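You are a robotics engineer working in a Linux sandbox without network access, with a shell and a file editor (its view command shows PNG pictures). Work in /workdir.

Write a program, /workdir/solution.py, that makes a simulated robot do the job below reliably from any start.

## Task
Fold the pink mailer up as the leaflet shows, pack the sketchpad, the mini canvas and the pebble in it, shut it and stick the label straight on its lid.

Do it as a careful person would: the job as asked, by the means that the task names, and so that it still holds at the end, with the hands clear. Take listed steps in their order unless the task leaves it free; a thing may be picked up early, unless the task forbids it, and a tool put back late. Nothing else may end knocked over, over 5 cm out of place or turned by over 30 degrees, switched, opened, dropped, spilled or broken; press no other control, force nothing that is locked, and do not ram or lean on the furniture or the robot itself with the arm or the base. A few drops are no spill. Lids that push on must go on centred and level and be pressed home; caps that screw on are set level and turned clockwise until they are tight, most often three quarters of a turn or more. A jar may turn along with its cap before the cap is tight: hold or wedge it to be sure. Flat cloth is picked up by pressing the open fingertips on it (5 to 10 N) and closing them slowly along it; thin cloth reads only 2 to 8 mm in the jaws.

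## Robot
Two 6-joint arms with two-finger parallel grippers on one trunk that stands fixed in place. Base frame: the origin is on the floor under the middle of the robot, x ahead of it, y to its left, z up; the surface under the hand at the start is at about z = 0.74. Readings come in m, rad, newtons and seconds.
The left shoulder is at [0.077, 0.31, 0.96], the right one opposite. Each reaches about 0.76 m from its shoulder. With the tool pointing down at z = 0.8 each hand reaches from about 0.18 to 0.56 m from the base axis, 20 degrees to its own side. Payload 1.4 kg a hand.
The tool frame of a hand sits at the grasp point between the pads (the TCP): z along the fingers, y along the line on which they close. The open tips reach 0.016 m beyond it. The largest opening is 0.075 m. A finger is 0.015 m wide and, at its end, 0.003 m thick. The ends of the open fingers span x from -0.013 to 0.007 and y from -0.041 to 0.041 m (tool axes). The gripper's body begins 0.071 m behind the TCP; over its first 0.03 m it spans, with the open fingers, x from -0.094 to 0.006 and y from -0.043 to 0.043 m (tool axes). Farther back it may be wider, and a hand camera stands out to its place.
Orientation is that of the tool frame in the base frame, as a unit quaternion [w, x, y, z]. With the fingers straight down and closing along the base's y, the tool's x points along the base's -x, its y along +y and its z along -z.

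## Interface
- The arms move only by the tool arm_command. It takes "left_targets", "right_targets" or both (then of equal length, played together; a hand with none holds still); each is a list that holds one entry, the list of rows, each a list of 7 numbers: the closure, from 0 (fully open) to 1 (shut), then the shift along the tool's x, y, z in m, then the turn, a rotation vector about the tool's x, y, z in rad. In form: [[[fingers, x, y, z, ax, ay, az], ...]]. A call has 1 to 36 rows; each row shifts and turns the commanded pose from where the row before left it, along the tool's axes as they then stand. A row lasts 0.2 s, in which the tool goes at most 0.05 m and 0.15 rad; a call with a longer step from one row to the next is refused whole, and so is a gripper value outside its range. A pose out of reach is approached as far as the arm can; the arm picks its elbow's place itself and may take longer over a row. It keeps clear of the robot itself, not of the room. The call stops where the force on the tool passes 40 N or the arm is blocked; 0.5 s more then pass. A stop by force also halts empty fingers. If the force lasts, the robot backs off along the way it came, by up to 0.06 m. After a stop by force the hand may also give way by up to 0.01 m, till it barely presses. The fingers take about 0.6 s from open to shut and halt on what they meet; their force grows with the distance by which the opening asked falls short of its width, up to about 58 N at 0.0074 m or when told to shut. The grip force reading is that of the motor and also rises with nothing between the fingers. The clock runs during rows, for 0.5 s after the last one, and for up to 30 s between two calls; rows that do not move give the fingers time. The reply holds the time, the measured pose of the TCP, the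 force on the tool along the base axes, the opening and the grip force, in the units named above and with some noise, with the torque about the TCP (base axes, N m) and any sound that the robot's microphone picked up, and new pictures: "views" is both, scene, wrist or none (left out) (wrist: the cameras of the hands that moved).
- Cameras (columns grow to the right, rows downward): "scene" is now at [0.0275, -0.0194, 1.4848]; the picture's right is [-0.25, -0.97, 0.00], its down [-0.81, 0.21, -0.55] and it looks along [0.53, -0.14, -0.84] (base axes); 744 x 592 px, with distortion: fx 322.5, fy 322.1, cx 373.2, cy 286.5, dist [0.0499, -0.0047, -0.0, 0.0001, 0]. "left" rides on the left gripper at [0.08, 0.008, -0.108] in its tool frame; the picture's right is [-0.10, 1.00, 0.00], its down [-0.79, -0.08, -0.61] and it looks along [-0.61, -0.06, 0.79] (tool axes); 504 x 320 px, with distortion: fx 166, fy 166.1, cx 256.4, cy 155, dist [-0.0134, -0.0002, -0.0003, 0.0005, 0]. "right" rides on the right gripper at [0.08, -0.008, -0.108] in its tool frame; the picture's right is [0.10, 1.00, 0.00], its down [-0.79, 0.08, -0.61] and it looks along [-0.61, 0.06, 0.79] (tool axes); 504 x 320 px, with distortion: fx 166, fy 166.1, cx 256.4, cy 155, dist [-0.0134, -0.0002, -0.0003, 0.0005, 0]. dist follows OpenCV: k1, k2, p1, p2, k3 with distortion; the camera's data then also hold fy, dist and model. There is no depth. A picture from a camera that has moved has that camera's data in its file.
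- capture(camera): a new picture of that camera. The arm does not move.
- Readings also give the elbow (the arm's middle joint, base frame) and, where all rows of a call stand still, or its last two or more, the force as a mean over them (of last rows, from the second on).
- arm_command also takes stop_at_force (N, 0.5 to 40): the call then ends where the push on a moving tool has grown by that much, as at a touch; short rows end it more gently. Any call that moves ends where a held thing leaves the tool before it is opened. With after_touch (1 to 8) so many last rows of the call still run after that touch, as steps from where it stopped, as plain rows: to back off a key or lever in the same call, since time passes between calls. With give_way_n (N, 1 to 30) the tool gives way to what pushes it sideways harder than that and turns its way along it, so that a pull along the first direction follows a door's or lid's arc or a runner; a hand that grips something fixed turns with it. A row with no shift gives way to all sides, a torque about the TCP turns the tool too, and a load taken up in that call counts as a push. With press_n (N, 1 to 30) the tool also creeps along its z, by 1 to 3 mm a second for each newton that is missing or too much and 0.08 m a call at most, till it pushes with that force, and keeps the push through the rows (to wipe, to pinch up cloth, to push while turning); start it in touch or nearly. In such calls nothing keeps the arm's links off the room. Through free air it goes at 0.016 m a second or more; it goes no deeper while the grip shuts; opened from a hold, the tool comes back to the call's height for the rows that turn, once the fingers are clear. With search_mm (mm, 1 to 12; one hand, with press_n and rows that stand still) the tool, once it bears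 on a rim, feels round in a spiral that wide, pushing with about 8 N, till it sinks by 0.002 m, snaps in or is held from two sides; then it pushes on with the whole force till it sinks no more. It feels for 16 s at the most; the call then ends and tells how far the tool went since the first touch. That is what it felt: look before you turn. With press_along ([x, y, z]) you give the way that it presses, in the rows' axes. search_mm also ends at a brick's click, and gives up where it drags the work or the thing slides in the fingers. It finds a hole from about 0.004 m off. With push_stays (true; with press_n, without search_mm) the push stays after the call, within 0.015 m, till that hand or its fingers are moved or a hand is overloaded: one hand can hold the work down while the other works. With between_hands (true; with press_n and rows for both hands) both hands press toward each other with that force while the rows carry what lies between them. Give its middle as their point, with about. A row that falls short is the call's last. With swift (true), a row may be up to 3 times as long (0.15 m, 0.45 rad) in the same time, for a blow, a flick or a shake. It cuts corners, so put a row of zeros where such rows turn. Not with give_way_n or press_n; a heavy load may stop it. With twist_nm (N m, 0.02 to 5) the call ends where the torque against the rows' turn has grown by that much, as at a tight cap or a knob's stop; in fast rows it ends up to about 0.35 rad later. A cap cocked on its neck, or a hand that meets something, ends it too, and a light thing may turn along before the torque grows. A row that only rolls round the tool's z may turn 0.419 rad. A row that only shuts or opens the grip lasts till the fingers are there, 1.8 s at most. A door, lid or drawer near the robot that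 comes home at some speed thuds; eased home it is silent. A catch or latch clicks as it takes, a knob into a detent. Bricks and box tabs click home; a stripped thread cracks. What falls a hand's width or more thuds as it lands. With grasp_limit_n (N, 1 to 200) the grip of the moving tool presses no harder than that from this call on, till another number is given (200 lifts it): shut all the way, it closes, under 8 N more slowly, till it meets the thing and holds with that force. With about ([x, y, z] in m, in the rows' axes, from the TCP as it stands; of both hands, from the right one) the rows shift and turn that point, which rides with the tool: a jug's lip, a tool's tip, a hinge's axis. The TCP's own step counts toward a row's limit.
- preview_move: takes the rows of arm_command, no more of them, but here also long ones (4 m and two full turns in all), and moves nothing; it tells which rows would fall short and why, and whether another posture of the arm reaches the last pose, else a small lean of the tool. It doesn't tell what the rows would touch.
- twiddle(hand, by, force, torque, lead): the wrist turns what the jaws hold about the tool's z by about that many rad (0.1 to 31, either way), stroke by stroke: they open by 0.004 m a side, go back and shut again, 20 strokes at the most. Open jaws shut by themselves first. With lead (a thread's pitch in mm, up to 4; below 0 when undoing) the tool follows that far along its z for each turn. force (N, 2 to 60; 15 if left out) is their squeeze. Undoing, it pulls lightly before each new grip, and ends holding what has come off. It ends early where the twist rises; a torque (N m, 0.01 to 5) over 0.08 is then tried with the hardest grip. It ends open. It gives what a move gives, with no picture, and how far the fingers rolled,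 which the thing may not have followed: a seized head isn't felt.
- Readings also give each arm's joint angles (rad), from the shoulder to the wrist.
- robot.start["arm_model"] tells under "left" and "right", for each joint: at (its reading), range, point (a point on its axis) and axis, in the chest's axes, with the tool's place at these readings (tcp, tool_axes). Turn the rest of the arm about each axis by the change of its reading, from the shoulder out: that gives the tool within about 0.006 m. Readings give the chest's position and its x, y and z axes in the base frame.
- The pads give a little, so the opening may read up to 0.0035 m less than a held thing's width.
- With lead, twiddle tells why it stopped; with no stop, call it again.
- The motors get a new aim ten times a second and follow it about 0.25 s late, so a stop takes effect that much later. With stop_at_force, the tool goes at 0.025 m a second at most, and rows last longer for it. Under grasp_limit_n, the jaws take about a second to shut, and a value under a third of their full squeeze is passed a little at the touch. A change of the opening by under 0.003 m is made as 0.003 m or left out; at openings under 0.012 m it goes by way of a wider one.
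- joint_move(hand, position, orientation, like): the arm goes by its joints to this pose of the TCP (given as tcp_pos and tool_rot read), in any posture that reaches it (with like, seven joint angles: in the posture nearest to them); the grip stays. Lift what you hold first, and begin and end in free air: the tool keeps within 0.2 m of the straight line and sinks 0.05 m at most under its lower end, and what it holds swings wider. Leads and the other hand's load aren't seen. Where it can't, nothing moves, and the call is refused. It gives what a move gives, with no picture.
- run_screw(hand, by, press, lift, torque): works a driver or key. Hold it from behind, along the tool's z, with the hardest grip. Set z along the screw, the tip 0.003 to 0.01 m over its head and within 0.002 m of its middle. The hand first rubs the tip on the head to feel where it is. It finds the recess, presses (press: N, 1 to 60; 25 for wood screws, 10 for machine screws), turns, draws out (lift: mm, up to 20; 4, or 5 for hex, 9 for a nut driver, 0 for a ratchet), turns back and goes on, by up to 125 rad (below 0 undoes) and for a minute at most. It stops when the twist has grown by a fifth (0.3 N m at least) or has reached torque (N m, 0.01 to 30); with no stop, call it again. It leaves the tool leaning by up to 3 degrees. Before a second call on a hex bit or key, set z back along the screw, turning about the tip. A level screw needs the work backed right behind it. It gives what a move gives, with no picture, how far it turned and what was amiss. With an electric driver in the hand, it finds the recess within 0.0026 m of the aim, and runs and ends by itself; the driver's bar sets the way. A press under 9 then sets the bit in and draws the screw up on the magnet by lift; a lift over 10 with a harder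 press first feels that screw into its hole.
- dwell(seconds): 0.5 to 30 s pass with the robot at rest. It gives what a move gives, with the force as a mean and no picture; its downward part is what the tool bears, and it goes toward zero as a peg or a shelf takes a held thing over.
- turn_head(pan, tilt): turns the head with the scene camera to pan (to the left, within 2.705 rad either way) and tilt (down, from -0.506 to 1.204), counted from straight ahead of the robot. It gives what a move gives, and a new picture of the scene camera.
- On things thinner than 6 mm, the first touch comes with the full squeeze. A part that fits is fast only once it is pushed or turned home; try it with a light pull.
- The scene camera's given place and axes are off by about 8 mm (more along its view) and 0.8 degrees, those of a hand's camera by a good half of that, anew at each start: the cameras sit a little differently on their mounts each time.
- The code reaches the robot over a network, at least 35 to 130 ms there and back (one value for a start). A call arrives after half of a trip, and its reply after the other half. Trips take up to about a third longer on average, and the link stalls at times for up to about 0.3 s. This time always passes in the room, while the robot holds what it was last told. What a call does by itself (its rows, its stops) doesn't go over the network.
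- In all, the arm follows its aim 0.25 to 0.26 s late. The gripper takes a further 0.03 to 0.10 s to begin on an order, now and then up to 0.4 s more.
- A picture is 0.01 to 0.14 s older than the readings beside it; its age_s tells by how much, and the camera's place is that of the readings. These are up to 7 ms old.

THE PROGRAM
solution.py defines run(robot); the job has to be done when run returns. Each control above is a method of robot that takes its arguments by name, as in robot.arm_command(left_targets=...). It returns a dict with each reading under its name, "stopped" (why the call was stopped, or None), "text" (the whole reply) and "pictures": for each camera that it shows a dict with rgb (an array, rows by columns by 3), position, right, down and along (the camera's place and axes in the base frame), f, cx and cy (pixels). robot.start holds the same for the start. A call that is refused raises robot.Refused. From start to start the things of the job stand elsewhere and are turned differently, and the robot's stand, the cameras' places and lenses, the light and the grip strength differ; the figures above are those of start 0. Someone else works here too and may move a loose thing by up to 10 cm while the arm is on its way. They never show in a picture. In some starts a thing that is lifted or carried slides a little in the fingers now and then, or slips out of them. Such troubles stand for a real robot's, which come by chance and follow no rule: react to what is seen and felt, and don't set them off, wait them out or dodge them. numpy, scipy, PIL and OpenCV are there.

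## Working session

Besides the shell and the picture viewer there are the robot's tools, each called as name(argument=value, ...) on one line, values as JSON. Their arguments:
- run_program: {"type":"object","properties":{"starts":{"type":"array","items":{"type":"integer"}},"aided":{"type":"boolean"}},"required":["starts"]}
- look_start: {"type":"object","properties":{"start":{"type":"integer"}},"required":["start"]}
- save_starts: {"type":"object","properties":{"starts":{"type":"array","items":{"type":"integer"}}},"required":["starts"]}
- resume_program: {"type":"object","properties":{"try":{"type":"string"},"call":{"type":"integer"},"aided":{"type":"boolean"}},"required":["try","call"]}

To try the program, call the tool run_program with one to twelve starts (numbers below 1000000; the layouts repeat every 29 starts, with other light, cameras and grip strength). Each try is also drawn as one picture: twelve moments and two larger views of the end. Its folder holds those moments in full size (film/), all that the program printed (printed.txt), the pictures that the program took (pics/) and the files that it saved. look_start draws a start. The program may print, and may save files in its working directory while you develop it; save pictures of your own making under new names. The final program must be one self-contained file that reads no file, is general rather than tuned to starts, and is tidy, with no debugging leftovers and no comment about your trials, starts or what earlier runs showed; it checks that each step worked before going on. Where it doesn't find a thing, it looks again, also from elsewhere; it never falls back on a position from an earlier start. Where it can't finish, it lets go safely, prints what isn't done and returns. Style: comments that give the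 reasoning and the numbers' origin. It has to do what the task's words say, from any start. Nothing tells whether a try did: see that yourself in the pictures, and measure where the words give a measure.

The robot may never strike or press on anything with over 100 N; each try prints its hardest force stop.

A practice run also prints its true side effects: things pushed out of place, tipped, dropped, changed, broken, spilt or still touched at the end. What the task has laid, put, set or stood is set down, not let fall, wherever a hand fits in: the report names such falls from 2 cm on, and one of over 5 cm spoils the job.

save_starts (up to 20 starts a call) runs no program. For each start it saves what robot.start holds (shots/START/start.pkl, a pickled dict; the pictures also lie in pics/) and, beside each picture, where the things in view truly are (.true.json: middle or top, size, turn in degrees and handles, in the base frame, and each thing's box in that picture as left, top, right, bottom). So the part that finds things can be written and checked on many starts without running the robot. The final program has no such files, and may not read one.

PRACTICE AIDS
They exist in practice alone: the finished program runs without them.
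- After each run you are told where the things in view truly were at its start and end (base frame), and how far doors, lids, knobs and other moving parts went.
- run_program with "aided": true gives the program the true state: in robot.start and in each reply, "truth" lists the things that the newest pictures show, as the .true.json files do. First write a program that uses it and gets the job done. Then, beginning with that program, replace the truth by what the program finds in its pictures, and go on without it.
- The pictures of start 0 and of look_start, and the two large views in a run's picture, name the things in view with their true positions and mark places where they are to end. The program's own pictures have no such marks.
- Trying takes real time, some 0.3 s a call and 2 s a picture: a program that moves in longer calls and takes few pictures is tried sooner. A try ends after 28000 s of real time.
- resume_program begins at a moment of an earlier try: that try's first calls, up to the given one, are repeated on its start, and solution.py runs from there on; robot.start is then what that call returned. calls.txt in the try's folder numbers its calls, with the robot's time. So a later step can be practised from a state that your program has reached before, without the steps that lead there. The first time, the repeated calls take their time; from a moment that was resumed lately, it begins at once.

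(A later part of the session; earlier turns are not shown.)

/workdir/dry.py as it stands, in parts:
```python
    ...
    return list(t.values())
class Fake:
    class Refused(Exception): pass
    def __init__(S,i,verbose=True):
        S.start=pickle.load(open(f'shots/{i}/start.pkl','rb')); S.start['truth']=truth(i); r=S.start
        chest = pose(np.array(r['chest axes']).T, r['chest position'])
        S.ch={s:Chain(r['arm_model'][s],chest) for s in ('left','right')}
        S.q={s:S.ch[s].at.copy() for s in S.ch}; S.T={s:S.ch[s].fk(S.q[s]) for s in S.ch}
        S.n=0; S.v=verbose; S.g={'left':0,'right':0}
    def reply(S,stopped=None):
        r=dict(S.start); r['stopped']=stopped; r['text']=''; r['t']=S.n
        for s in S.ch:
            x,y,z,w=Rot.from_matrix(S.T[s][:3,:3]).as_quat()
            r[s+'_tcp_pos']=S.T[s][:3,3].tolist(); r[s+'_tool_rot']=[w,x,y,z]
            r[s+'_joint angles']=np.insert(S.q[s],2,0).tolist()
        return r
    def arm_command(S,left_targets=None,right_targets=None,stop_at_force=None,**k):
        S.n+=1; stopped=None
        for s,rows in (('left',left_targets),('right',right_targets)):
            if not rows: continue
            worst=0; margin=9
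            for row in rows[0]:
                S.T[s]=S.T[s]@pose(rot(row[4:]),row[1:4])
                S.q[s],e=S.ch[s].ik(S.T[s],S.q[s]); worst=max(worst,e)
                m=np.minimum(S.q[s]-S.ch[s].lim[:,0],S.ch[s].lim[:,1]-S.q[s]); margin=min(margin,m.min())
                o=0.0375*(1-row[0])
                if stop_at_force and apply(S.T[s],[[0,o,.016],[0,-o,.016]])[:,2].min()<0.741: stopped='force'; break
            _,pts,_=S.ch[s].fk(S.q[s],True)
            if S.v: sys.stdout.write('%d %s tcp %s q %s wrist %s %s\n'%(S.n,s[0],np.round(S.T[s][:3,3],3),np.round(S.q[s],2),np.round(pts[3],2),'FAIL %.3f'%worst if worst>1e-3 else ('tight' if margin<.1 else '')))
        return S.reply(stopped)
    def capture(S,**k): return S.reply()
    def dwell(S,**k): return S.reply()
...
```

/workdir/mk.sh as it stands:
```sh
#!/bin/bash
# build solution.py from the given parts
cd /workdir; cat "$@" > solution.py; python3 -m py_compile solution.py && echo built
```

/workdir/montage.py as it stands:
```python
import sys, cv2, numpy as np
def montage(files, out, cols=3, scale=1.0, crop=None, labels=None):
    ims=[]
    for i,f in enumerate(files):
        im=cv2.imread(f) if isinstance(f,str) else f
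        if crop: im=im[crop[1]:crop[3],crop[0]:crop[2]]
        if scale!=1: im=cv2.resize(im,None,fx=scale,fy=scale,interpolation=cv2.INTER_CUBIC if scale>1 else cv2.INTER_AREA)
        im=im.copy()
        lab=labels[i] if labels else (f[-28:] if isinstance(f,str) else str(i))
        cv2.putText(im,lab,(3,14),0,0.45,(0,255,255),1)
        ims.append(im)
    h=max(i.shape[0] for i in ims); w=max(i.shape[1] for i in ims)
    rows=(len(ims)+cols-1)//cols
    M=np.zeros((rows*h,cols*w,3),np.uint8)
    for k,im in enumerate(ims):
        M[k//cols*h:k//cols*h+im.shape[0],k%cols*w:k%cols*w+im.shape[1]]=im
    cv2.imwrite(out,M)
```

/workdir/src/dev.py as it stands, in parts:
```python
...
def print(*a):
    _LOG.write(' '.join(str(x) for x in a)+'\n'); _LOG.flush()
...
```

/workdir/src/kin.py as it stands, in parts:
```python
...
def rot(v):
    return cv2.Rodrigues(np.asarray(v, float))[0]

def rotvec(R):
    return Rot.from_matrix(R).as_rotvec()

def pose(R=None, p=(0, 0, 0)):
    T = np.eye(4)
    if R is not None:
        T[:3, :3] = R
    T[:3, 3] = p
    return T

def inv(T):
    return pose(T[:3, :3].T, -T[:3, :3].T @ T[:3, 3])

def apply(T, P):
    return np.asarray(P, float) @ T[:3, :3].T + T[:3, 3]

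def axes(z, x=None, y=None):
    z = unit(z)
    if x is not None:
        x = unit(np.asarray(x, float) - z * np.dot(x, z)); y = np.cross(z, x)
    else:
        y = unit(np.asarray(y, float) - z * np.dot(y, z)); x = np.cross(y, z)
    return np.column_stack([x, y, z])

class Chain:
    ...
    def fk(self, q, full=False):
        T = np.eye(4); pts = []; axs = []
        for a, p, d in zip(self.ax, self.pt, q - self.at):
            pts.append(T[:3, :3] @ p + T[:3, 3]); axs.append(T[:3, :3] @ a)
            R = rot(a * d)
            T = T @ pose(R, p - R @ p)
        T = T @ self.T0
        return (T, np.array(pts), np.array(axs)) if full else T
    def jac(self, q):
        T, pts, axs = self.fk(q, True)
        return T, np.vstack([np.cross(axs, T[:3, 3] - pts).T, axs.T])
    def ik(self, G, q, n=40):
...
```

```bash
cd /workdir; cat > an2.py <<'E'
from dry import *
from scipy.optimize import minimize
F=Fake(7,False)
data=pickle.load(open('coll.pkl','rb'))
import collections; print(collections.Counter(d[2] for d in data))
def spheres(s,q):
    T,p,a=F.ch[s].fk(q,True)
    sh,el,wr,yw=p[1],p[2],p[3],p[4]
    c=apply(T,[-.044,0,-.166])
    P=[sh+(el-sh)*u for u in (.3,.6)]+[el]+[el+(wr-el)*u for u in (.33,.66)]+[wr,c,yw]+list(apply(T,[[-.044,0,-.125],[-.044,0,-.085],[.08,0,-.108],[-.022,0,-.04],[-.003,0,0]]))
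    return np.array(P)
names='up1 up2 elbow fore1 fore2 wrist yawc yawm motor body cam fin tip'.split()
A=np.array([spheres('right',d[0]) for d in data]); B=np.array([spheres('left',d[1]) for d in data])
w=np.array([d[2] for d in data]); ok=w=='ok'; body=np.array(['body' in x for x in w]); oth=np.array(['other' in x for x in w])
DD=np.linalg.norm(A[:,:,None]-B[:,None],axis=3)
def arm(r): return (DD-r[:,None]-r[None]).reshape(len(A),-1).min(1)
r0=np.array([.05,.05,.06,.05,.05,.05,.05,.04,.045,.06,.035,.045,.02])
def L(r):
    d=arm(r); return np.sum(np.maximum(0,-d[ok]+.002)**2)+np.sum(np.maximum(0,d[oth]+.002)**2)+.02*np.sum((r-r0)**2)
r=minimize(L,r0,method='Powell').x; d=arm(r)
print(dict(zip(names,np.round(r,3).tolist()))); print('arm-arm fail d',np.round(np.percentile(d[oth],[0,10,50,90,100]),3),'ok min',np.round(np.percentile(d[ok],[0,1,3]),3))
def bod(x):
    P=A[:,5:]; lo=np.array([-1,-x[1],x[2]]); hi=np.array([x[0],x[1],x[3]])
    d1=np.linalg.norm(np.maximum(0,np.maximum(lo-P,P-hi)),axis=2)
    d2=np.hypot(np.maximum(0,np.hypot(P[...,0]-.06,P[...,1]+.3)-x[4]),np.maximum(0,np.maximum(x[5]-P[...,2],P[...,2]-x[6])))
    d3=np.hypot(P[...,0],P[...,1])-x[7]
    return (np.minimum(np.minimum(d1,d2),d3)-r[5:]).min(1)
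x0=np.array([.1,.35,.85,.92,.05,.88,1.0,.08])
def L2(x):
    d=bod(x); return np.sum(np.maximum(0,-d[ok]+.002)**2)+np.sum(np.maximum(0,d[body]+.002)**2)+.002*np.sum((x-x0)**2)
x=minimize(L2,x0,method='Powell').x; d=bod(x); print(np.round(x,3),'fail d',np.round(np.percentile(d[body],[0,10,50,90,100]),3),'ok min',np.round(np.percentile(d[ok],[0,1,3]),3))
# stiffness
def load(run):
    f=open(run+'/rec.pkl','rb'); o=[]
    while True:
        try: o.append(pickle.load(f))
        except EOFError: return o
E
python3 an2.py; tail -22 runs/011_start7/log.txt | cut -c1-130 | grep -v "^ " | head -16; ls runs/011_start7/pics | grep png | tr '\n' ' '
```

```text
Counter({'ok': 1612, 'the arm would meet the other arm': 96, "the arm would meet the robot's body": 38})
{'up1': 0.05, 'up2': 0.05, 'elbow': 0.06, 'fore1': 0.05, 'fore2': 0.038, 'wrist': 0.063, 'yawc': 0.044, 'yawm': 0.047, 'motor': 0.047, 'body': 0.009, 'cam': -0.002, 'fin': 0.018, 'tip': -0.01}
arm-arm fail d [-0.022 -0.015 -0.006  0.004  0.038] ok min [-0.012 -0.004  0.002]
[0.201 0.461 0.847 0.86  0.086 0.88  0.938 0.08 ] fail d [-0.044 -0.006  0.004  0.012  0.016] ok min [-0.039  0.004  0.013]
right 113.8 at [445.2 -189.3 751.5] err [5.0 5.4 46.5] [6.0 1.3 -2.2] [-2.6, -5.4, 16.9] oth [0.3, -0.5, -0.9] 
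right 115.2 at [445.4 -188.6 754.1] err [5.2 6.1 14.1] [3.8 0.4 -1.4] [2.2, 0.0, 6.0] oth [0.1, 0.7, 0.1] 
right 116.4 at [441.7 -192.1 756.5] err [1.5 2.6 -3.5] [1.0 0.4 -0.9] [0.7, 0.4, 1.0] oth [-0.2, -0.1, -0.3] 
right 120.4 at [525.2 -124.3 782.0] err [-1.2 -0.8 -8.0] [-0.3 1.1 -0.2] [1.1, 1.2, -0.2] oth [-1.0, 0.5, 0.6] 
right 121.8 at [528.0 -122.2 763.2] err [1.6 1.3 3.2] [0.4 -0.1 -0.1] [-0.1, 0.2, 0.6] oth [0.7, 1.0, 0.1] 
right 122.8 at [531.6 -122.1 756.3] err [5.2 1.4 11.3] [0.5 -1.3 -0.4] [-0.1, -0.5, 1.4] oth [-0.2, 0.4, -0.3] 
right 124.0 at [543.0 -119.6 754.3] err [16.6 3.9 29.3] [0.1 -5.1 -1.3] [-1.8, 0.0, 6.9] oth [0.5, -0.2, -0.9] 
right 125.2 at [554.5 -117.1 752.4] err [28.1 6.4 47.4] [0.1 -8.4 -1.7] [-5.5, -1.2, 12.6] oth [0.7, 1.0, 0.3] 
right 126.6 at [546.1 -117.1 755.2] err [19.7 6.4 15.2] [0.6 -5.5 -0.6] [2.0, 0.3, 1.7] oth [0.8, -0.5, 0.2] 
right 127.8 at [531.6 -121.7 757.7] err [5.2 1.8 -2.3] [-0.7 -1.3 0.1] [0.7, 0.2, 0.6] oth [0.6, 0.6, -0.5] 
right 131.2 at [356.9 -378.8 894.1] err [-3.1 1.2 -5.9] [-0.6 1.0 0.5] [-0.7, 0.5, -0.8] oth [0.0, 0.1, -0.7] 
000_left.png 000_right.png 000_scene.png 002_scene.png 003_scene.png 374_right.png 374_scene.png 375_right.png 375_scene.png 376_right.png 376_scene.png 377_right.png 377_scene.png 378_right.png 378_scene.png 379_right.png 379_scene.png 380_right.png 380_scene.png 381_right.png 381_scene.png 383_right.png 387_right.png 389_right.png 392_right.png 395_right.png 398_right.png 400_right.png 404_right.png 406_right.png 
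```

```bash
cd /workdir; cat > vis.py <<'E'
from dry import *
def load(run):
    f=open(run+'/rec.pkl','rb'); o=[]
    while True:
        try: o.append(pickle.load(f))
        except EOFError: return o
def pic(fn):
    c=json.load(open(fn.replace('.png','.json'))); c['rgb']=cv2.imread(fn)[...,::-1].copy(); return c
def campose(c): 
    R=np.column_stack([c['right'],c['down'],c['along']]); u,_,v=np.linalg.svd(R); return pose(u@v,c['position'])
def proj(c,C,P):
    p=apply(inv(C),P); x=p[...,0]/p[...,2]; y=p[...,1]/p[...,2]; k1,k2,p1,p2,_=c['dist']; r=x*x+y*y; d=1+k1*r+k2*r*r
    return np.stack([c['cx']+c['f']*(x*d+2*p1*x*y+p2*(r+2*x*x)),c['cy']+c['fy']*(y*d+p1*(r+2*y*y)+2*p2*x*y)],-1)
def rectify(c,C,M,xr,yr,res,z=0.003):
    X,Y=np.meshgrid(np.arange(xr[0],xr[1],res),np.arange(yr[1],yr[0],-res))
    uv=proj(c,C,apply(M,np.stack([X,Y,X*0+z],-1))).astype(np.float32)
    return cv2.remap(c['rgb'],uv[...,0],uv[...,1],cv2.INTER_CUBIC)
E
python3 - <<'E'
from vis import *
from montage import *
M=pose(rot([0,0,np.radians(-77)]),[0.429,-0.146,0.74])
ims=[]
for f in ['003_scene','374_right']:
    c=pic(f'runs/011_start7/pics/{f}.png'); im=rectify(c,campose(c),M,(-.25,.25),(-.15,.33),0.00055)[...,::-1].copy()
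    for g in np.arange(-.25,.35,.05):
        u=int((g+.25)/.00055); v=int((.33-g)/.00055)
        cv2.line(im,(u,0),(u,12),(0,255,255),1); cv2.putText(im,'%d'%round(g*1000),(u,24),0,.4,(0,255,255)); cv2.line(im,(0,v),(12,v),(0,255,255),1); cv2.putText(im,'%d'%round(g*1000),(12,v),0,.4,(0,255,255))
    ims.append(im)
montage(ims,'m1.png',2)
E
```

```text
(no output)
```

View /workdir/m1.png

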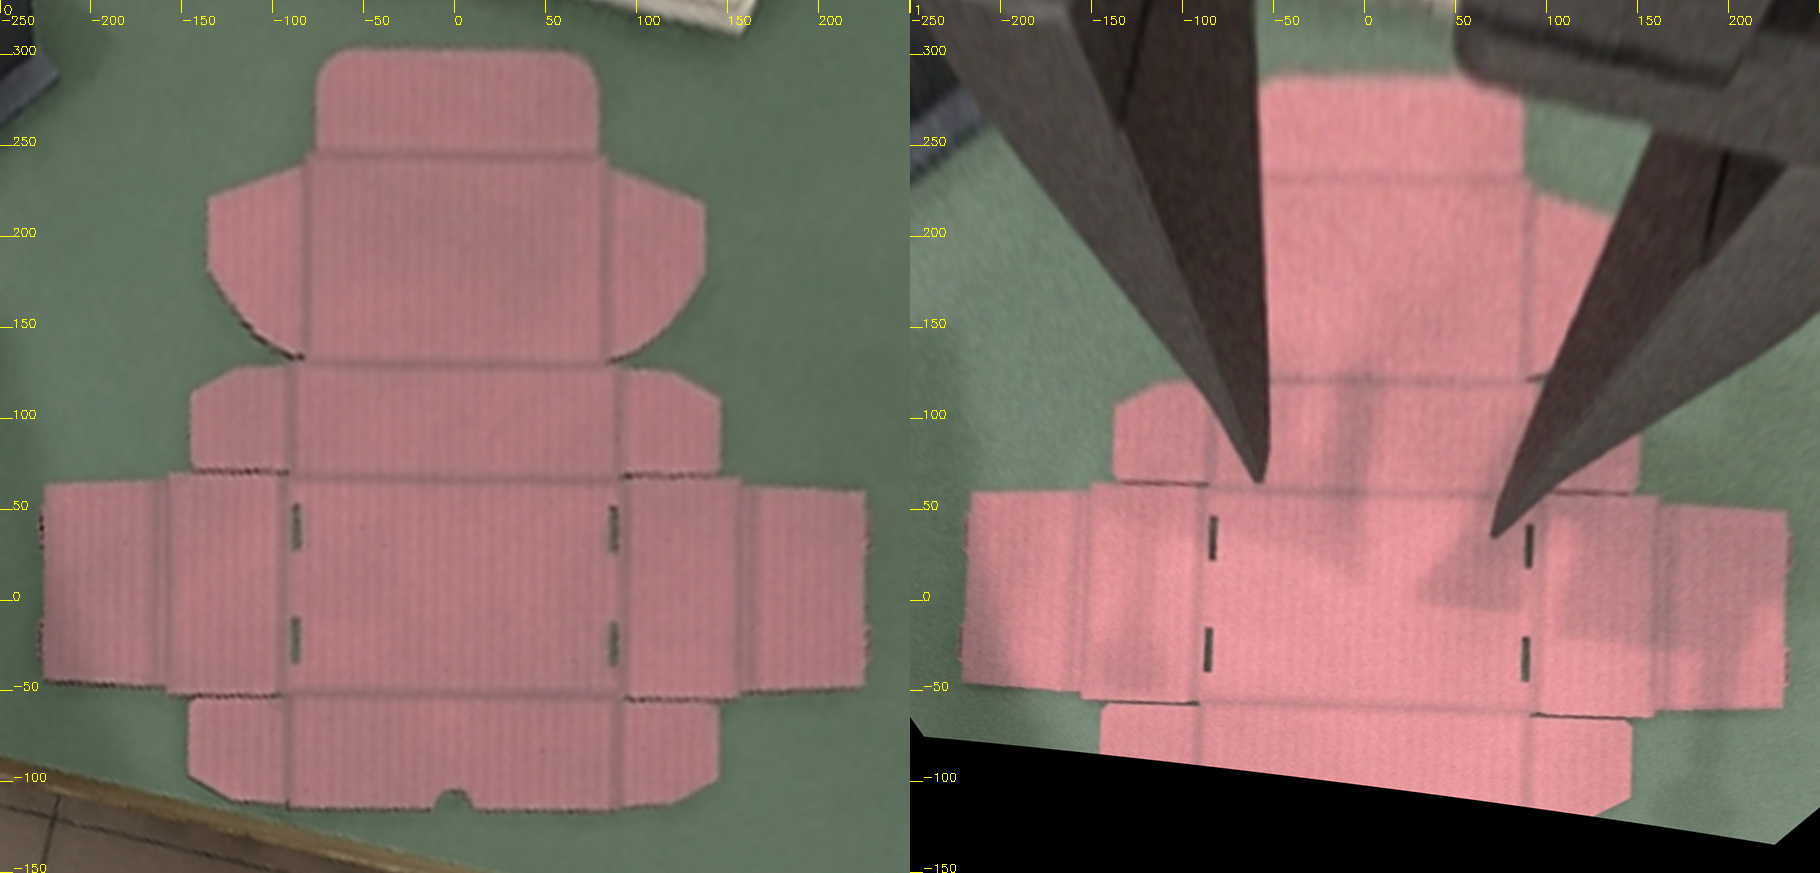

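```bash
cd /workdir
cat > src/motion.py <<'E'

class Unreachable(Exception):
    pass

STIFF = np.array([80., 80., 80., 10., 10., 10.])
DEAD = np.zeros(6)

def read_pose(r, side):
    w, x, y, z = r[side + '_tool_rot']
    return pose(Rot.from_quat([x, y, z, w]).as_matrix(), r[side + '_tcp_pos'])

def between(A, B, u):
    return pose(A[:3, :3] @ rot(u * rotvec(A[:3, :3].T @ B[:3, :3])), A[:3, 3] + u * (B[:3, 3] - A[:3, 3]))

def steps(A, B, shift, turn):
    return max(1, math.ceil(np.linalg.norm(B[:3, 3] - A[:3, 3]) / shift),
               math.ceil(np.linalg.norm(rotvec(A[:3, :3].T @ B[:3, :3])) / turn))

class Arm:
    def __init__(self, side, start):
        self.side = side
        self.chain = Chain(start['arm_model'][side], pose(np.array(start['chest axes']).T, start['chest position']))
        self.grip = 0.0
        self.read(start)
        self.rebase()

    def read(self, r):
        self.T = read_pose(r, self.side)
        self.q = np.array(r[self.side + '_joint angles'])[Chain.USED]
        self.force = np.array(r[self.side + '_force'])
        self.opening = r[self.side + '_opening']

    def rebase(self):
        self.cmd = self.T.copy(); self.aim = self.T.copy(); self.q_aim = self.q.copy()
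        self.lead = np.zeros(6); self.push = np.zeros(3)

    def solve(self, T, q):
        q, miss = self.chain.ik(T, q)
        if miss > 5e-4:
            raise Unreachable('%s hand: %s' % (self.side, np.round(T[:3, 3], 3)))
        return q

    def plan(self, path, grip=None, push=(0, 0, 0), speed=0.15, wait=0):
        """-> list of (grip, commanded pose), and the state at the end."""
        grip = self.grip if grip is None else grip
        push = np.asarray(push, float)
        aims, A = [], self.aim
        for B in path if isinstance(path, list) else [path]:
            n = steps(A, B, speed * 0.2, min(0.12, speed))
            aims += [between(A, B, (i + 1) / n) for i in range(n)]
            A = B
        out, q, lead, last = [], self.q_aim, self.lead, self.cmd
        for i, T in enumerate(aims):
            q1 = self.solve(T, q)
            lead = np.clip(lead + 3 * (q1 - q), -DEAD, DEAD)
            q = q1
            f = self.push + (push - self.push) * min(1, (i + 1) / min(len(aims), 4))
            T0, J = self.chain.jac(q)
            tip = np.cross(J[3:].T, T0[:3, 2] * 0.016) + J[:3].T
            qc = np.clip(q + lead + tip @ f / STIFF, self.chain.lim[:, 0] + .01, self.chain.lim[:, 1] - .01)
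            C = self.chain.fk(qc) @ inv(T0) @ T
            n = steps(last, C, 0.048, 0.145)
            out += [(grip, between(last, C, (k + 1) / n)) for k in range(n)]
            last = C
        out += [out[-1]] * wait
        return out, (A, q, lead, push, grip)

class Rig:
    def __init__(self, robot):
        self.robot = robot
        self.reply = robot.start
        self.left, self.right = Arm('left', robot.start), Arm('right', robot.start)
        self.arms = (self.left, self.right)

    def note(self, r):
        self.reply = r
        for a in self.arms:
            a.read(r)
        return r

    def play(self, plans, views=None, **options):
        n = max(len(p[0]) for p in plans.values())
        for i in range(0, n, 36):
            kw = dict(options)
            for a, (seq, _) in plans.items():
                rows = []
                for k in range(i, min(n, i + 36)):
                    g, C = seq[min(k, len(seq) - 1)]
                    D = inv(a.cmd) @ C
                    rows.append([float(g)] + D[:3, 3].tolist() + rotvec(D[:3, :3]).tolist())
                    a.cmd = C
                kw[a.side + '_targets'] = [rows]
            if views and i + 36 >= n:
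                kw['views'] = views
            r = self.note(self.robot.arm_command(**kw))
            if r['stopped'] or 'out of reach' in r['text']:
                for a in plans:
                    a.rebase()
                raise Unreachable(r['stopped'] or r['text'][r['text'].index('out of reach'):][:160])
        for a, (_, state) in plans.items():
            a.aim, a.q_aim, a.lead, a.push, a.grip = state
            trace(self, a)
        return r

    def move(self, arm, path, views=None, **how):
        return self.play({arm: arm.plan(path, **how)}, views)

    def jump(self, arm, T):
        x, y, z, w = Rot.from_matrix(T[:3, :3]).as_quat()
        q = arm.solve(T, arm.q)
        self.note(self.robot.joint_move(hand=arm.side, position=T[:3, 3].tolist(), orientation=[w, x, y, z],
                                        like=np.insert(q, 2, 0).tolist()))
        arm.rebase()
        arm.cmd, arm.aim, arm.q_aim = T.copy(), T.copy(), q
        trace(self, arm)
E
cat > src/dev.py <<'E'
import pickle
_LOG=open('log.txt','w')
def print(*a):
    _LOG.write(' '.join(str(x) for x in a)+'\n'); _LOG.flush()
def f3(v, k=1000): return '[' + ' '.join('%.0f' % (k * x) for x in v) + ']'
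_TR=open('trace.pkl','wb')
def trace(rig,a):
    o=rig.left if a is rig.right else rig.right
    pickle.dump(dict(side=a.side,t=rig.reply['t'],cmd=a.cmd,aim=a.aim,T=a.T,q=a.q,qa=a.q_aim,F=a.force,M=rig.reply[a.side+'_moment'],push=a.push,lead=a.lead),_TR); _TR.flush()
    snd=[l for l in rig.reply['text'].split('\n') if not l.startswith(('t:','left_','right_','chest','head','left joints','right joints'))]
    print(' .',a.side[0],rig.reply['t'],f3(a.T[:3,3]),'e',f3(a.T[:3,3]-a.aim[:3,3]),f3(rotvec(a.T[:3,:3]@a.aim[:3,:3].T),57.3),'F',f3(a.force,1),'o',f3(o.force,1),'g%.0f'%(a.opening*1000),' '.join(snd))
class Rec:
    """Logs every call and reply (without pixels)."""
    def __init__(S,robot):
        S._r=robot; S.start=robot.start; S.Refused=robot.Refused; S._f=open('rec.pkl','wb'); S.tr={}; S._log('start',{},robot.start)
        S.fake=hasattr(robot,'ch')
    def _log(S,n,k,r):
        d={a:b for a,b in r.items() if a!='pictures'}
        d['pictures']={c:{a:b for a,b in p.items() if a!='rgb'} for c,p in r.get('pictures',{}).items()}
        for t in r.get('truth') or []: S.tr[t['name']]=t
        pickle.dump((n,k,d),S._f); S._f.flush()
    def __getattr__(S,n):
        f=getattr(S._r,n)
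        def g(**k):
            r=f(**k); S._log(n,k,r); return r
        return g
    def mailer(S):
        m=S.tr['pink mailer']; return pose(rot([0,0,math.radians(m['yaw'])]),[m['centre'][0],m['centre'][1],0.74])
    def angles(S,*cams):
        o={}
        for c in cams or ('scene',):
            for t in S.capture(camera=c).get('truth',[]):
                if 'now' in t: o[''.join(w[0] for w in t['name'][12:].split()).upper()]=round(t['now'])
                if t['name']=='pink mailer': o['m']='%s/%s/%s'%(f3(t['centre']),t['yaw'],t['tilt'])
        return ' '.join('%s=%s'%kv for kv in sorted(o.items()) if kv[1]!=0)
DOWN = axes([0,0,-1], x=[-1,0,0])
E
python3 - <<'E'
s=open('dry.py').read()
s=s.replace("    def capture(S","""    def joint_move(S,hand,position,orientation,like=None):
        w,x,y,z=orientation; S.T[hand]=pose(Rot.from_quat([x,y,z,w]).as_matrix(),position); S.q[hand]=S.ch[hand].ik(S.T[hand],np.array(like)[Chain.USED])[0]; S.n+=1
        return S.reply()
    def capture(S""")
s=s.replace("            _,pts,_=S.ch[s].fk(S.q[s],True)","""                cb=min(cb,body_gap(S.ch[s],S.q[s])); ca=min(ca,arm_gap(S.ch,S.q))
            _,pts,_=S.ch[s].fk(S.q[s],True)""").replace("worst=0; margin=9","worst=0; margin=9; cb=ca=9")
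s=s.replace("('tight' if margin<.1 else '')))","('tight' if margin<.1 else '')+(' BODY %.3f'%cb if cb<.015 else '')+(' ARMS %.3f'%ca if ca<.015 else '')))")
s=s.replace("class Fake:","""RAD=np.array([.05,.05,.06,.05,.04,.063,.044,.047,.047,.05,.022,.03,.006])
RADB=np.array([.063,.044,.047,.047,.009,-.002,.018,-.01])
def spheres(ch,q):
    T,p,a=ch.fk(q,True); sh,el,wr,yw=p[1],p[2],p[3],p[4]
    return np.array([sh+(el-sh)*u for u in (.3,.6)]+[el]+[el+(wr-el)*u for u in (.33,.66)]+[wr,apply(T,[-.044,0,-.166]),yw]+list(apply(T,[[-.044,0,-.125],[-.044,0,-.085],[.08,0,-.108],[-.022,0,-.04],[-.003,0,0]])))
def arm_gap(ch,q):
    A,B=spheres(ch['left'],q['left']),spheres(ch['right'],q['right'])
    return (np.linalg.norm(A[:,None]-B[None],axis=2)-RAD[:,None]-RAD[None]).min()
def body_gap(ch,q):
    P=spheres(ch,q)[5:]; P[:,1]=-abs(P[:,1]); lo=np.array([-1,-.461,.847]); hi=np.array([.201,.461,.86])
    d1=np.linalg.norm(np.maximum(0,np.maximum(lo-P,P-hi)),axis=1)
    d2=np.hypot(np.maximum(0,np.hypot(P[:,0]-.06,P[:,1]+.3)-.086),np.maximum(0,np.maximum(.88-P[:,2],P[:,2]-.938)))
    return (np.minimum(np.minimum(d1,d2),np.hypot(P[:,0],P[:,1])-.08)-RADB).min()
class Fake:""")
open('dry.py','w').write(s)
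E
cat > exp.py <<'E'
def run(robot):
    robot=Rec(robot); G=Rig(robot); L,Rt=G.arms; M=robot.mailer(); R=M[:3,:3]
    G.jump(L,pose(DOWN,[0.36,0.2,0.9])); G.jump(Rt,pose(DOWN,[0.36,-0.35,0.9]))
    rng=np.random.default_rng(1)
    for i in range(24):
        G.play({a:a.plan(pose(rot(rng.uniform(-.3,.3,3))@DOWN,np.array(c)+rng.uniform(-.04,.04,3)),grip=1) for a,c in ((L,[.36,.2,.88]),(Rt,[.36,-.3,.88]))})
    G.move(Rt,pose(DOWN,[0.36,-0.4,0.9]))
    Rh=axes(R@[0.8,-0.2,-1], x=R@[0,-1,0])
    P=lambda p: pose(Rh,apply(M,p)-Rh[:,2]*.016)
    G.move(L,P([-.06,.04,.04])); G.move(L,P([-.06,.04,.003]),speed=.05)
    for f in (3,6,10): G.move(L,P([-.06,.04,.003]),push=[0,0,-f])
    G.move(L,P([-.06,-.01,.003]),push=R@[0,-3,-8],speed=.04)
    G.move(L,P([-.06,-.01,.003]),push=[0,0,-12])
    print(robot.angles()); M=robot.mailer(); R=M[:3,:3]
    if robot.fake: M=M@pose(None,[0,-.05,0])
    def T(y,z,tilt=14):
        a=math.radians(tilt)
        Rl=axes(R@[0,math.sin(a),-math.cos(a)], x=R@[1,0,0])
        return pose(Rl,apply(M,[-0.03,y,z])-Rl@[0,0,0.016])
    G.move(Rt,T(-.138,.05)); G.move(Rt,[T(-.138,-.016)],speed=.05)
    G.move(Rt,T(-.125,-.016),push=R@[0,3,0],speed=.04,views='wrist')
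    c=lambda a: (math.cos(math.radians(a)),math.sin(math.radians(a)))
    for a in (15,30,45):
        G.move(Rt,T(-.062-.063*c(a)[0],.063*c(a)[1]-.016),push=R@[0,2,0],speed=.04,views='wrist'); print(robot.angles('right'))
    for y,z in ((-0.085,0.02),(-0.07,0.02),(-0.06,0.025),(-0.045,0.03),(-0.03,0.03),(-0.015,0.02),(-0.01,0.012)):
        G.move(Rt,T(y,z),speed=.04)
        a=robot.angles('right')
        G.move(Rt,T(-0.125,0.004),speed=.06)
        print(y,z,a,'->',robot.angles('right'))
    robot.dwell(seconds=20); print(robot.angles())
E
./mk.sh src/kin.py src/motion.py src/dev.py exp.py; python3 dry.py 7 | grep -E "FAIL|tight|BODY|ARMS"
```

```text
built
14 l tcp [0.381 0.208 0.913] q [0.31 0.67 1.26 1.47 1.76 0.51] wrist [0.47 0.17 1.14] tight
35 r tcp [ 0.235 -0.16   0.806] q [ 0.94  0.03  2.6   0.33  1.73 -0.87] wrist [ 0.18 -0.14  1.04]  BODY 0.002
36 r tcp [ 0.235 -0.16   0.74 ] q [ 0.94  0.34  2.66 -0.05  1.73 -0.87] wrist [ 0.18 -0.14  0.97]  BODY -0.046
37 r tcp [ 0.266 -0.144  0.746] q [ 0.9   0.36  2.61 -0.1   1.75 -0.92] wrist [ 0.19 -0.13  0.98]  BODY -0.041
38 r tcp [ 0.262 -0.148  0.76 ] q [ 0.9   0.28  2.6   0.01  1.74 -0.92] wrist [ 0.19 -0.13  0.99]  BODY -0.028
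39 r tcp [ 0.268 -0.147  0.776] q [ 0.88  0.23  2.57  0.1   1.74 -0.94] wrist [ 0.2  -0.13  1.01]  BODY -0.016
40 r tcp [ 0.278 -0.145  0.789] q [ 0.85  0.2   2.52  0.17  1.73 -0.96] wrist [ 0.21 -0.13  1.02]  BODY 0.000
41 r tcp [ 0.287 -0.148  0.776] q [ 0.81  0.28  2.47  0.18  1.7  -1.  ] wrist [ 0.23 -0.12  1.01]  BODY 0.011
42 r tcp [ 0.248 -0.157  0.76 ] q [ 0.9   0.27  2.61  0.07  1.72 -0.91] wrist [ 0.19 -0.13  0.99]  BODY -0.025
43 r tcp [ 0.302 -0.145  0.776] q [ 0.78  0.32  2.42  0.2   1.7  -1.03] wrist [ 0.24 -0.12  1.01]  BODY -0.020
44 r tcp [ 0.248 -0.157  0.76 ] q [ 0.9   0.27  2.61  0.07  1.72 -0.91] wrist [ 0.19 -0.13  0.99]  BODY -0.025
45 r tcp [ 0.311 -0.142  0.781] q [ 0.76  0.32  2.38  0.23  1.69 -1.05] wrist [ 0.25 -0.12  1.01]  BODY -0.020
46 r tcp [ 0.248 -0.157  0.76 ] q [ 0.9   0.27  2.61  0.07  1.72 -0.91] wrist [ 0.19 -0.13  0.99]  BODY -0.025
47 r tcp [ 0.326 -0.139  0.786] q [ 0.73  0.34  2.32  0.27  1.69 -1.08] wrist [ 0.26 -0.12  1.02]  BODY -0.020
48 r tcp [ 0.248 -0.157  0.76 ] q [ 0.9   0.27  2.61  0.07  1.72 -0.91] wrist [ 0.19 -0.13  0.99]  BODY -0.025
49 r tcp [ 0.341 -0.136  0.786] q [ 0.71  0.38  2.26  0.28  1.68 -1.1 ] wrist [ 0.28 -0.11  1.02]  BODY -0.020
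50 r tcp [ 0.248 -0.157  0.76 ] q [ 0.9   0.27  2.61  0.07  1.72 -0.91] wrist [ 0.19 -0.13  0.99]  BODY -0.025
51 r tcp [ 0.355 -0.132  0.776] q [ 0.69  0.45  2.21  0.27  1.68 -1.12] wrist [ 0.29 -0.11  1.01]  BODY -0.020
52 r tcp [ 0.248 -0.157  0.76 ] q [ 0.9   0.27  2.61  0.07  1.72 -0.91] wrist [ 0.19 -0.13  0.99]  BODY -0.025
53 r tcp [ 0.36  -0.131  0.768] q [ 0.68  0.49  2.19  0.24  1.68 -1.13] wrist [ 0.3  -0.11  1.  ]  BODY -0.021
54 r tcp [ 0.248 -0.157  0.76 ] q [ 0.9   0.27  2.61  0.07  1.72 -0.91] wrist [ 0.19 -0.13  0.99]  BODY -0.025
```

```bash
cd /workdir; python3 - <<'E'
from vis import *
from montage import *
M=pose(rot([0,0,-np.pi/2]),[0,0,0.74]); ims=[]; res=.0036
for i in range(20):
    c=pic(f'shots/{i}/pics/000_scene.png'); im=rectify(c,campose(c),M,(-.55,.75),(.1,.95),res,0)[...,::-1].copy()
    for x in (.2,.3,.4,.5,.6,.7): cv2.line(im,(0,int((.95-x)/res)),(400,int((.95-x)/res)),(0,255,255) if x==.3 else (160,160,160),1)
    for y in (-.3,0,.3): cv2.line(im,(int((y+.55)/res),0),(int((y+.55)/res),400),(160,160,160),1)
    ims.append(im)
montage(ims,'m1.png',5)
E
```

```text
(no output)
```

View /workdir/m1.png

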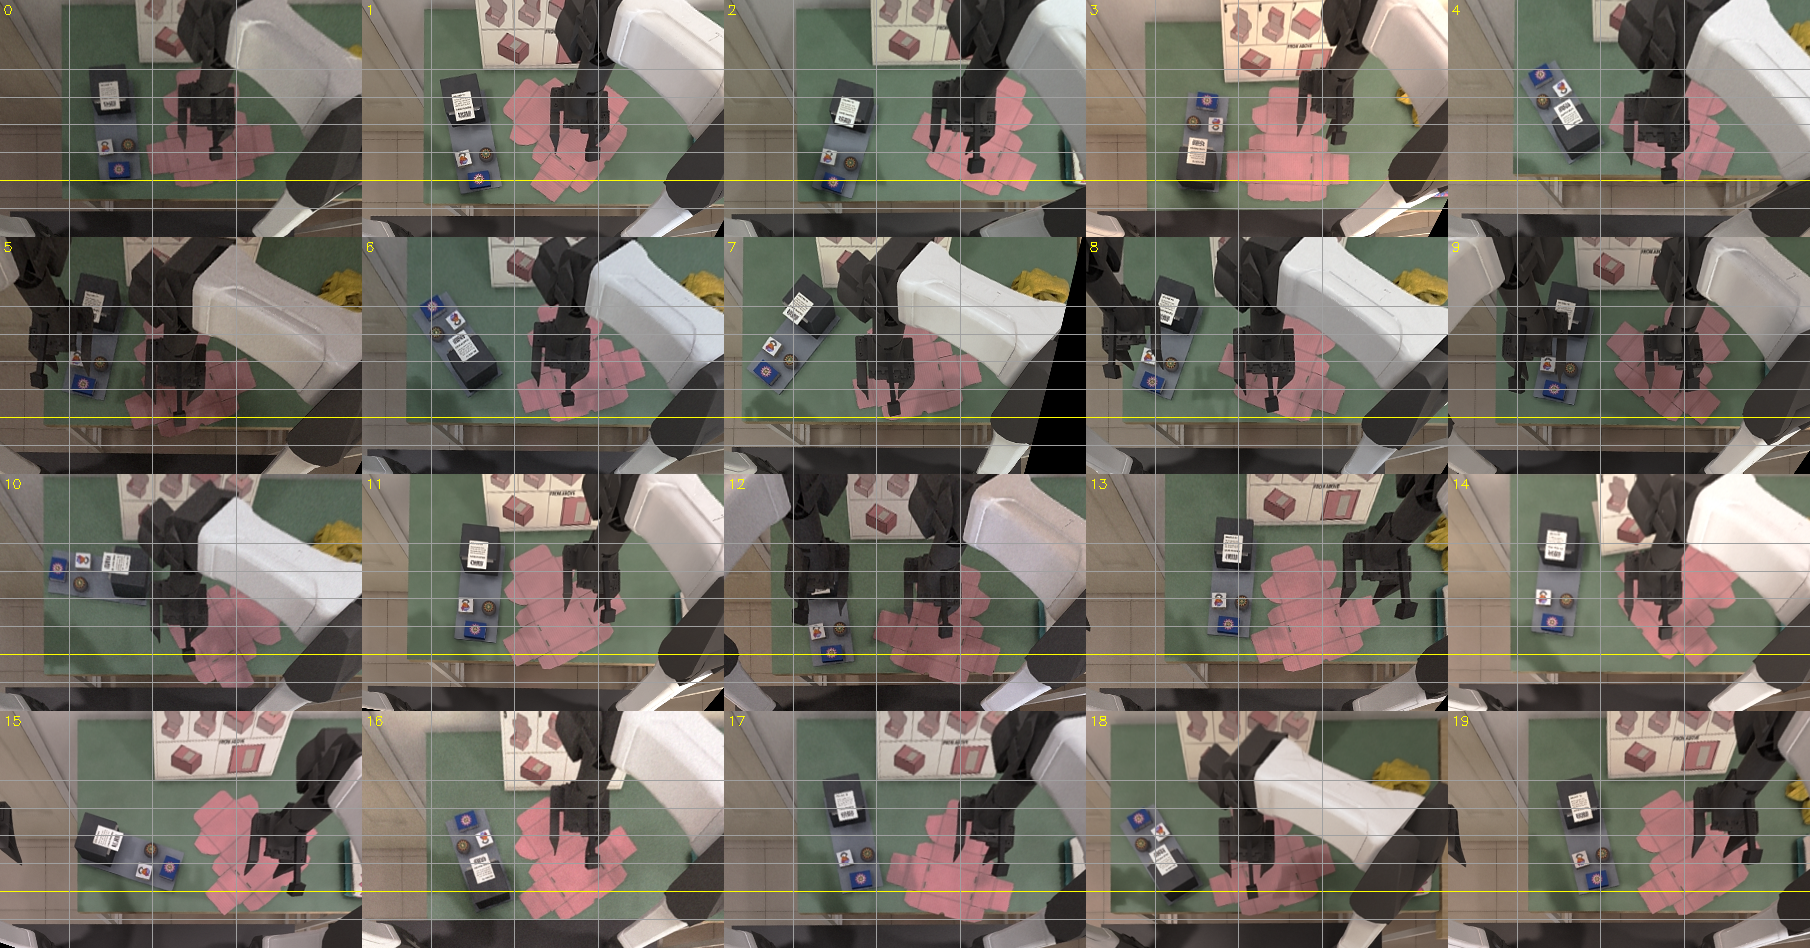

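```bash
cd /workdir; python3 - <<'E'
s=open('exp.py').read()
s=s.replace("Rh=axes(R@[0.8,-0.2,-1], x=R@[0,-1,0])","Rh=axes([0.7,-0.9,-1], x=[-1,0,0])")
s=s.replace("[-.06,.04,","[-.07,-.0,").replace("[-.06,-.01,","[-.07,-.035,").replace("[0,-.05,0]","[0,-.03,0]").replace("[-0.03,y,z]","[0.06,y,z]").replace("tilt=14","tilt=10")
open('exp.py','w').write(s)
E
./mk.sh src/kin.py src/motion.py src/dev.py exp.py; python3 dry.py 4 | grep -E "FAIL|tight|BODY|ARMS" | head -5
```

```text
built
14 l tcp [0.381 0.208 0.913] q [0.31 0.67 1.27 1.47 1.76 0.51] wrist [0.47 0.17 1.14] tight
```

run_program(starts=[4], aided=true)

```text
start 4: the program crashed; ended at 47 s after 32 calls; force stops 0; side effects: none; picture: runs/012_start4/film.png
truly, at the start (base frame, m): pink mailer middle [0.463, -0.244, 0.741], turned -112.0 degrees; sketchpad middle [0.675, 0.225, 0.754], turned -151.0 degrees; pink mailer inside top [0.466, -0.245, 0.743], turned -112.0 degrees; mini canvas middle [0.626, 0.148, 0.754], turned 125.0 degrees; pebble middle [0.584, 0.216, 0.755], turned -59.0 degrees; label middle [0.494, 0.114, 0.821], turned 121.0 degrees; pink mailer front wall middle [0.379, -0.21, 0.741], turned to 0.0 degrees (shut 90.0, open 0.0); pink mailer left front ear middle [0.424, -0.103, 0.741], turned to -0.0 degrees (shut 90.0, open 0.0); pink mailer right front ear middle [0.336, -0.318, 0.741], turned to -0.0 degrees (shut 90.0, open 0.0); label feeder middle [0.459, 0.093, 0.783], turned 121.0 degrees; pink mailer left outer wall middle [0.51, -0.128, 0.741], turned to -0.0 degrees (shut 90.0, open 0.0); pink mailer left wall top middle [0.523, -0.096, 0.741], turned to 0.0 degrees (shut 90.0, open 0.0); pink mailer left inner wall middle [0.536, -0.064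, 0.741], turned to 0.0 degrees (shut 90.0, open 0.0); pink mailer right outer wall middle [0.415, -0.36, 0.741], turned to -0.0 degrees (shut 90.0, open 0.0); pink mailer right wall top middle [0.402, -0.392, 0.741], turned to 0.0 degrees (shut 90.0, open 0.0); pink mailer back wall middle [0.546, -0.278, 0.741], turned to -0.0 degrees (shut 90.0, open 0.0)
truly, at the end (base frame, m): pink mailer middle [0.463, -0.245, 0.742], turned -112.0 degrees; sketchpad middle [0.675, 0.225, 0.754], turned -151.0 degrees; pink mailer inside top [0.467, -0.246, 0.743], turned -112.0 degrees; mini canvas middle [0.626, 0.148, 0.754], turned 125.0 degrees; label middle [0.494, 0.114, 0.821], turned 121.0 degrees; pink mailer left outer wall middle [0.51, -0.129, 0.742], turned to 0.0 degrees (shut 90.0, open 0.0); pink mailer left wall top middle [0.524, -0.097, 0.742], turned to -0.0 degrees (shut 90.0, open 0.0); pink mailer left front ear middle [0.424, -0.103, 0.742], turned to 0.0 degrees (shut 90.0, open 0.0); pink mailer left back ear middle [0.589, -0.171, 0.742], turned to 0.0 degrees (shut 90.0, open 0.0); pink mailer left inner wall middle [0.537, -0.065, 0.742], turned to -0.0 degrees (shut 90.0, open 0.0); pink mailer front wall middle [0.379, -0.21, 0.742], turned to 0.0 degrees (shut 90.0, open 0.0); pink mailer back wall middle [0.547, -0.279, 0.742], turned to 0.0 degrees (shut 90.0, open 0.0); pink mailer right wall top middle [0.402, -0.392, 0.742], turned to -0.0 degrees (shut 90.0, open 0.0); pink mailer right inner wall middle [0.389, -0.424, 0.741], turned to -0.0 degrees (shut 90.0, open 0.0); pink mailer right outer wall middle [0.415, -0.36, 0.742], turned to -0.0 degrees (shut 90.0, open 0.0); pink mailer right front ear middle [0.336, -0.318, 0.742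], turned to -0.0 degrees (shut 90.0, open 0.0)
truly, parts that move: pink mailer front wall turns from 90 (shut) to 0 (open) degrees: 0 at the start, 0 to 0 on the way, 0 at the end; pink mailer left front ear turns from 90 (shut) to 0 (open) degrees: -0 at the start, -0 to -0 on the way, 0 at the end; pink mailer right front ear turns from 90 (shut) to 0 (open) degrees: -0 at the start, -0 to -0 on the way, -0 at the end; pink mailer left outer wall turns from 90 (shut) to 0 (open) degrees: -0 at the start, -0 to -0 on the way, 0 at the end; pink mailer left wall top turns from 90 (shut) to 0 (open) degrees: 0 at the start, 0 to 0 on the way, -0 at the end; pink mailer left inner wall turns from 90 (shut) to 0 (open) degrees: 0 at the start, 0 to 0 on the way, -0 at the end; pink mailer right outer wall turns from 90 (shut) to 0 (open) degrees: -0 at the start, -0 to -0 on the way, -0 at the end; pink mailer right wall top turns from 90 (shut) to 0 (open) degrees: 0 at the start, 0 to 0 on the way, -0 at the end
Traceback (most recent call last):
  File "solution.py", line 230, in run
    for f in (3,6,10): G.move(L,P([-.07,-.0,.003]),push=[0,0,-f])
                       ~~~~~~^^^^^^^^^^^^^^^^^^^^^^^^^^^^^^^^^^^^
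  File "solution.py", line 174, in move
    return self.play({arm: arm.plan(path, **how)}, views)
           ~~~~~~~~~^^^^^^^^^^^^^^^^^^^^^^^^^^^^^^^^^^^^^
  File "solution.py", line 167, in play
    raise Unreachable(r['stopped'] or r['text'][r['text'].index('out of reach'):][:160])
<run_path>.Unreachable: stopped in row 1 (left hand): the arm was blocked; the commanded pose is now the measured one
```

```bash
cd /workdir; d=$(ls -d runs/* | tail -1); head -4 $d/log.txt; cut -c1-150 $d/log.txt | tail -n +52; python3 -c "
from montage import *
import glob
f=sorted(glob.glob('$d/pics/*right.png'))
montage([f[i] for i in (1,2,6,11,15,17)],'m1.png',3,0.9)"
```

```text
 . l 1.4 [359 200 902] e [-1 0 2] [-0 -0 0] F [-1 -0 0] o [-1 1 -0] g75 
 . r 2.7 [364 -351 905] e [4 -1 5] [-0 -1 -0] F [-1 1 -0] o [-1 -0 0] g75 
 . l 3.9 [394 188 877] e [-2 3 3] [0 -0 0] F [-2 0 0] o [2 0 1] g0 
 . r 3.9 [323 -282 881] e [1 -2 -2] [-0 0 0] F [2 0 1] o [-2 0 0] g0 
 . l 43.0 [479 -166 797] e [-3 4 7] [0 0 -0] F [-2 2 0] o [0 -0 1] g0 
 . l 44.4 [483 -170 766] e [2 -0 12] [-1 -1 -0] F [-1 2 1] o [1 -1 -0] g0 
 . l 45.2 [483 -170 764] e [1 -0 11] [-0 -1 -0] F [-1 1 4] o [1 -0 0] g0 
 . l 45.9 [482 -170 763] e [0 0 9] [-0 -0 0] F [0 0 7] o [1 -0 0] g0 Traceback (most recent call last):
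  File "<string>", line 5, in <module>
    montage([f[i] for i in (1,2,6,11,15,17)],'m1.png',3,0.9)
             ~^^^
IndexError: list index out of range
```

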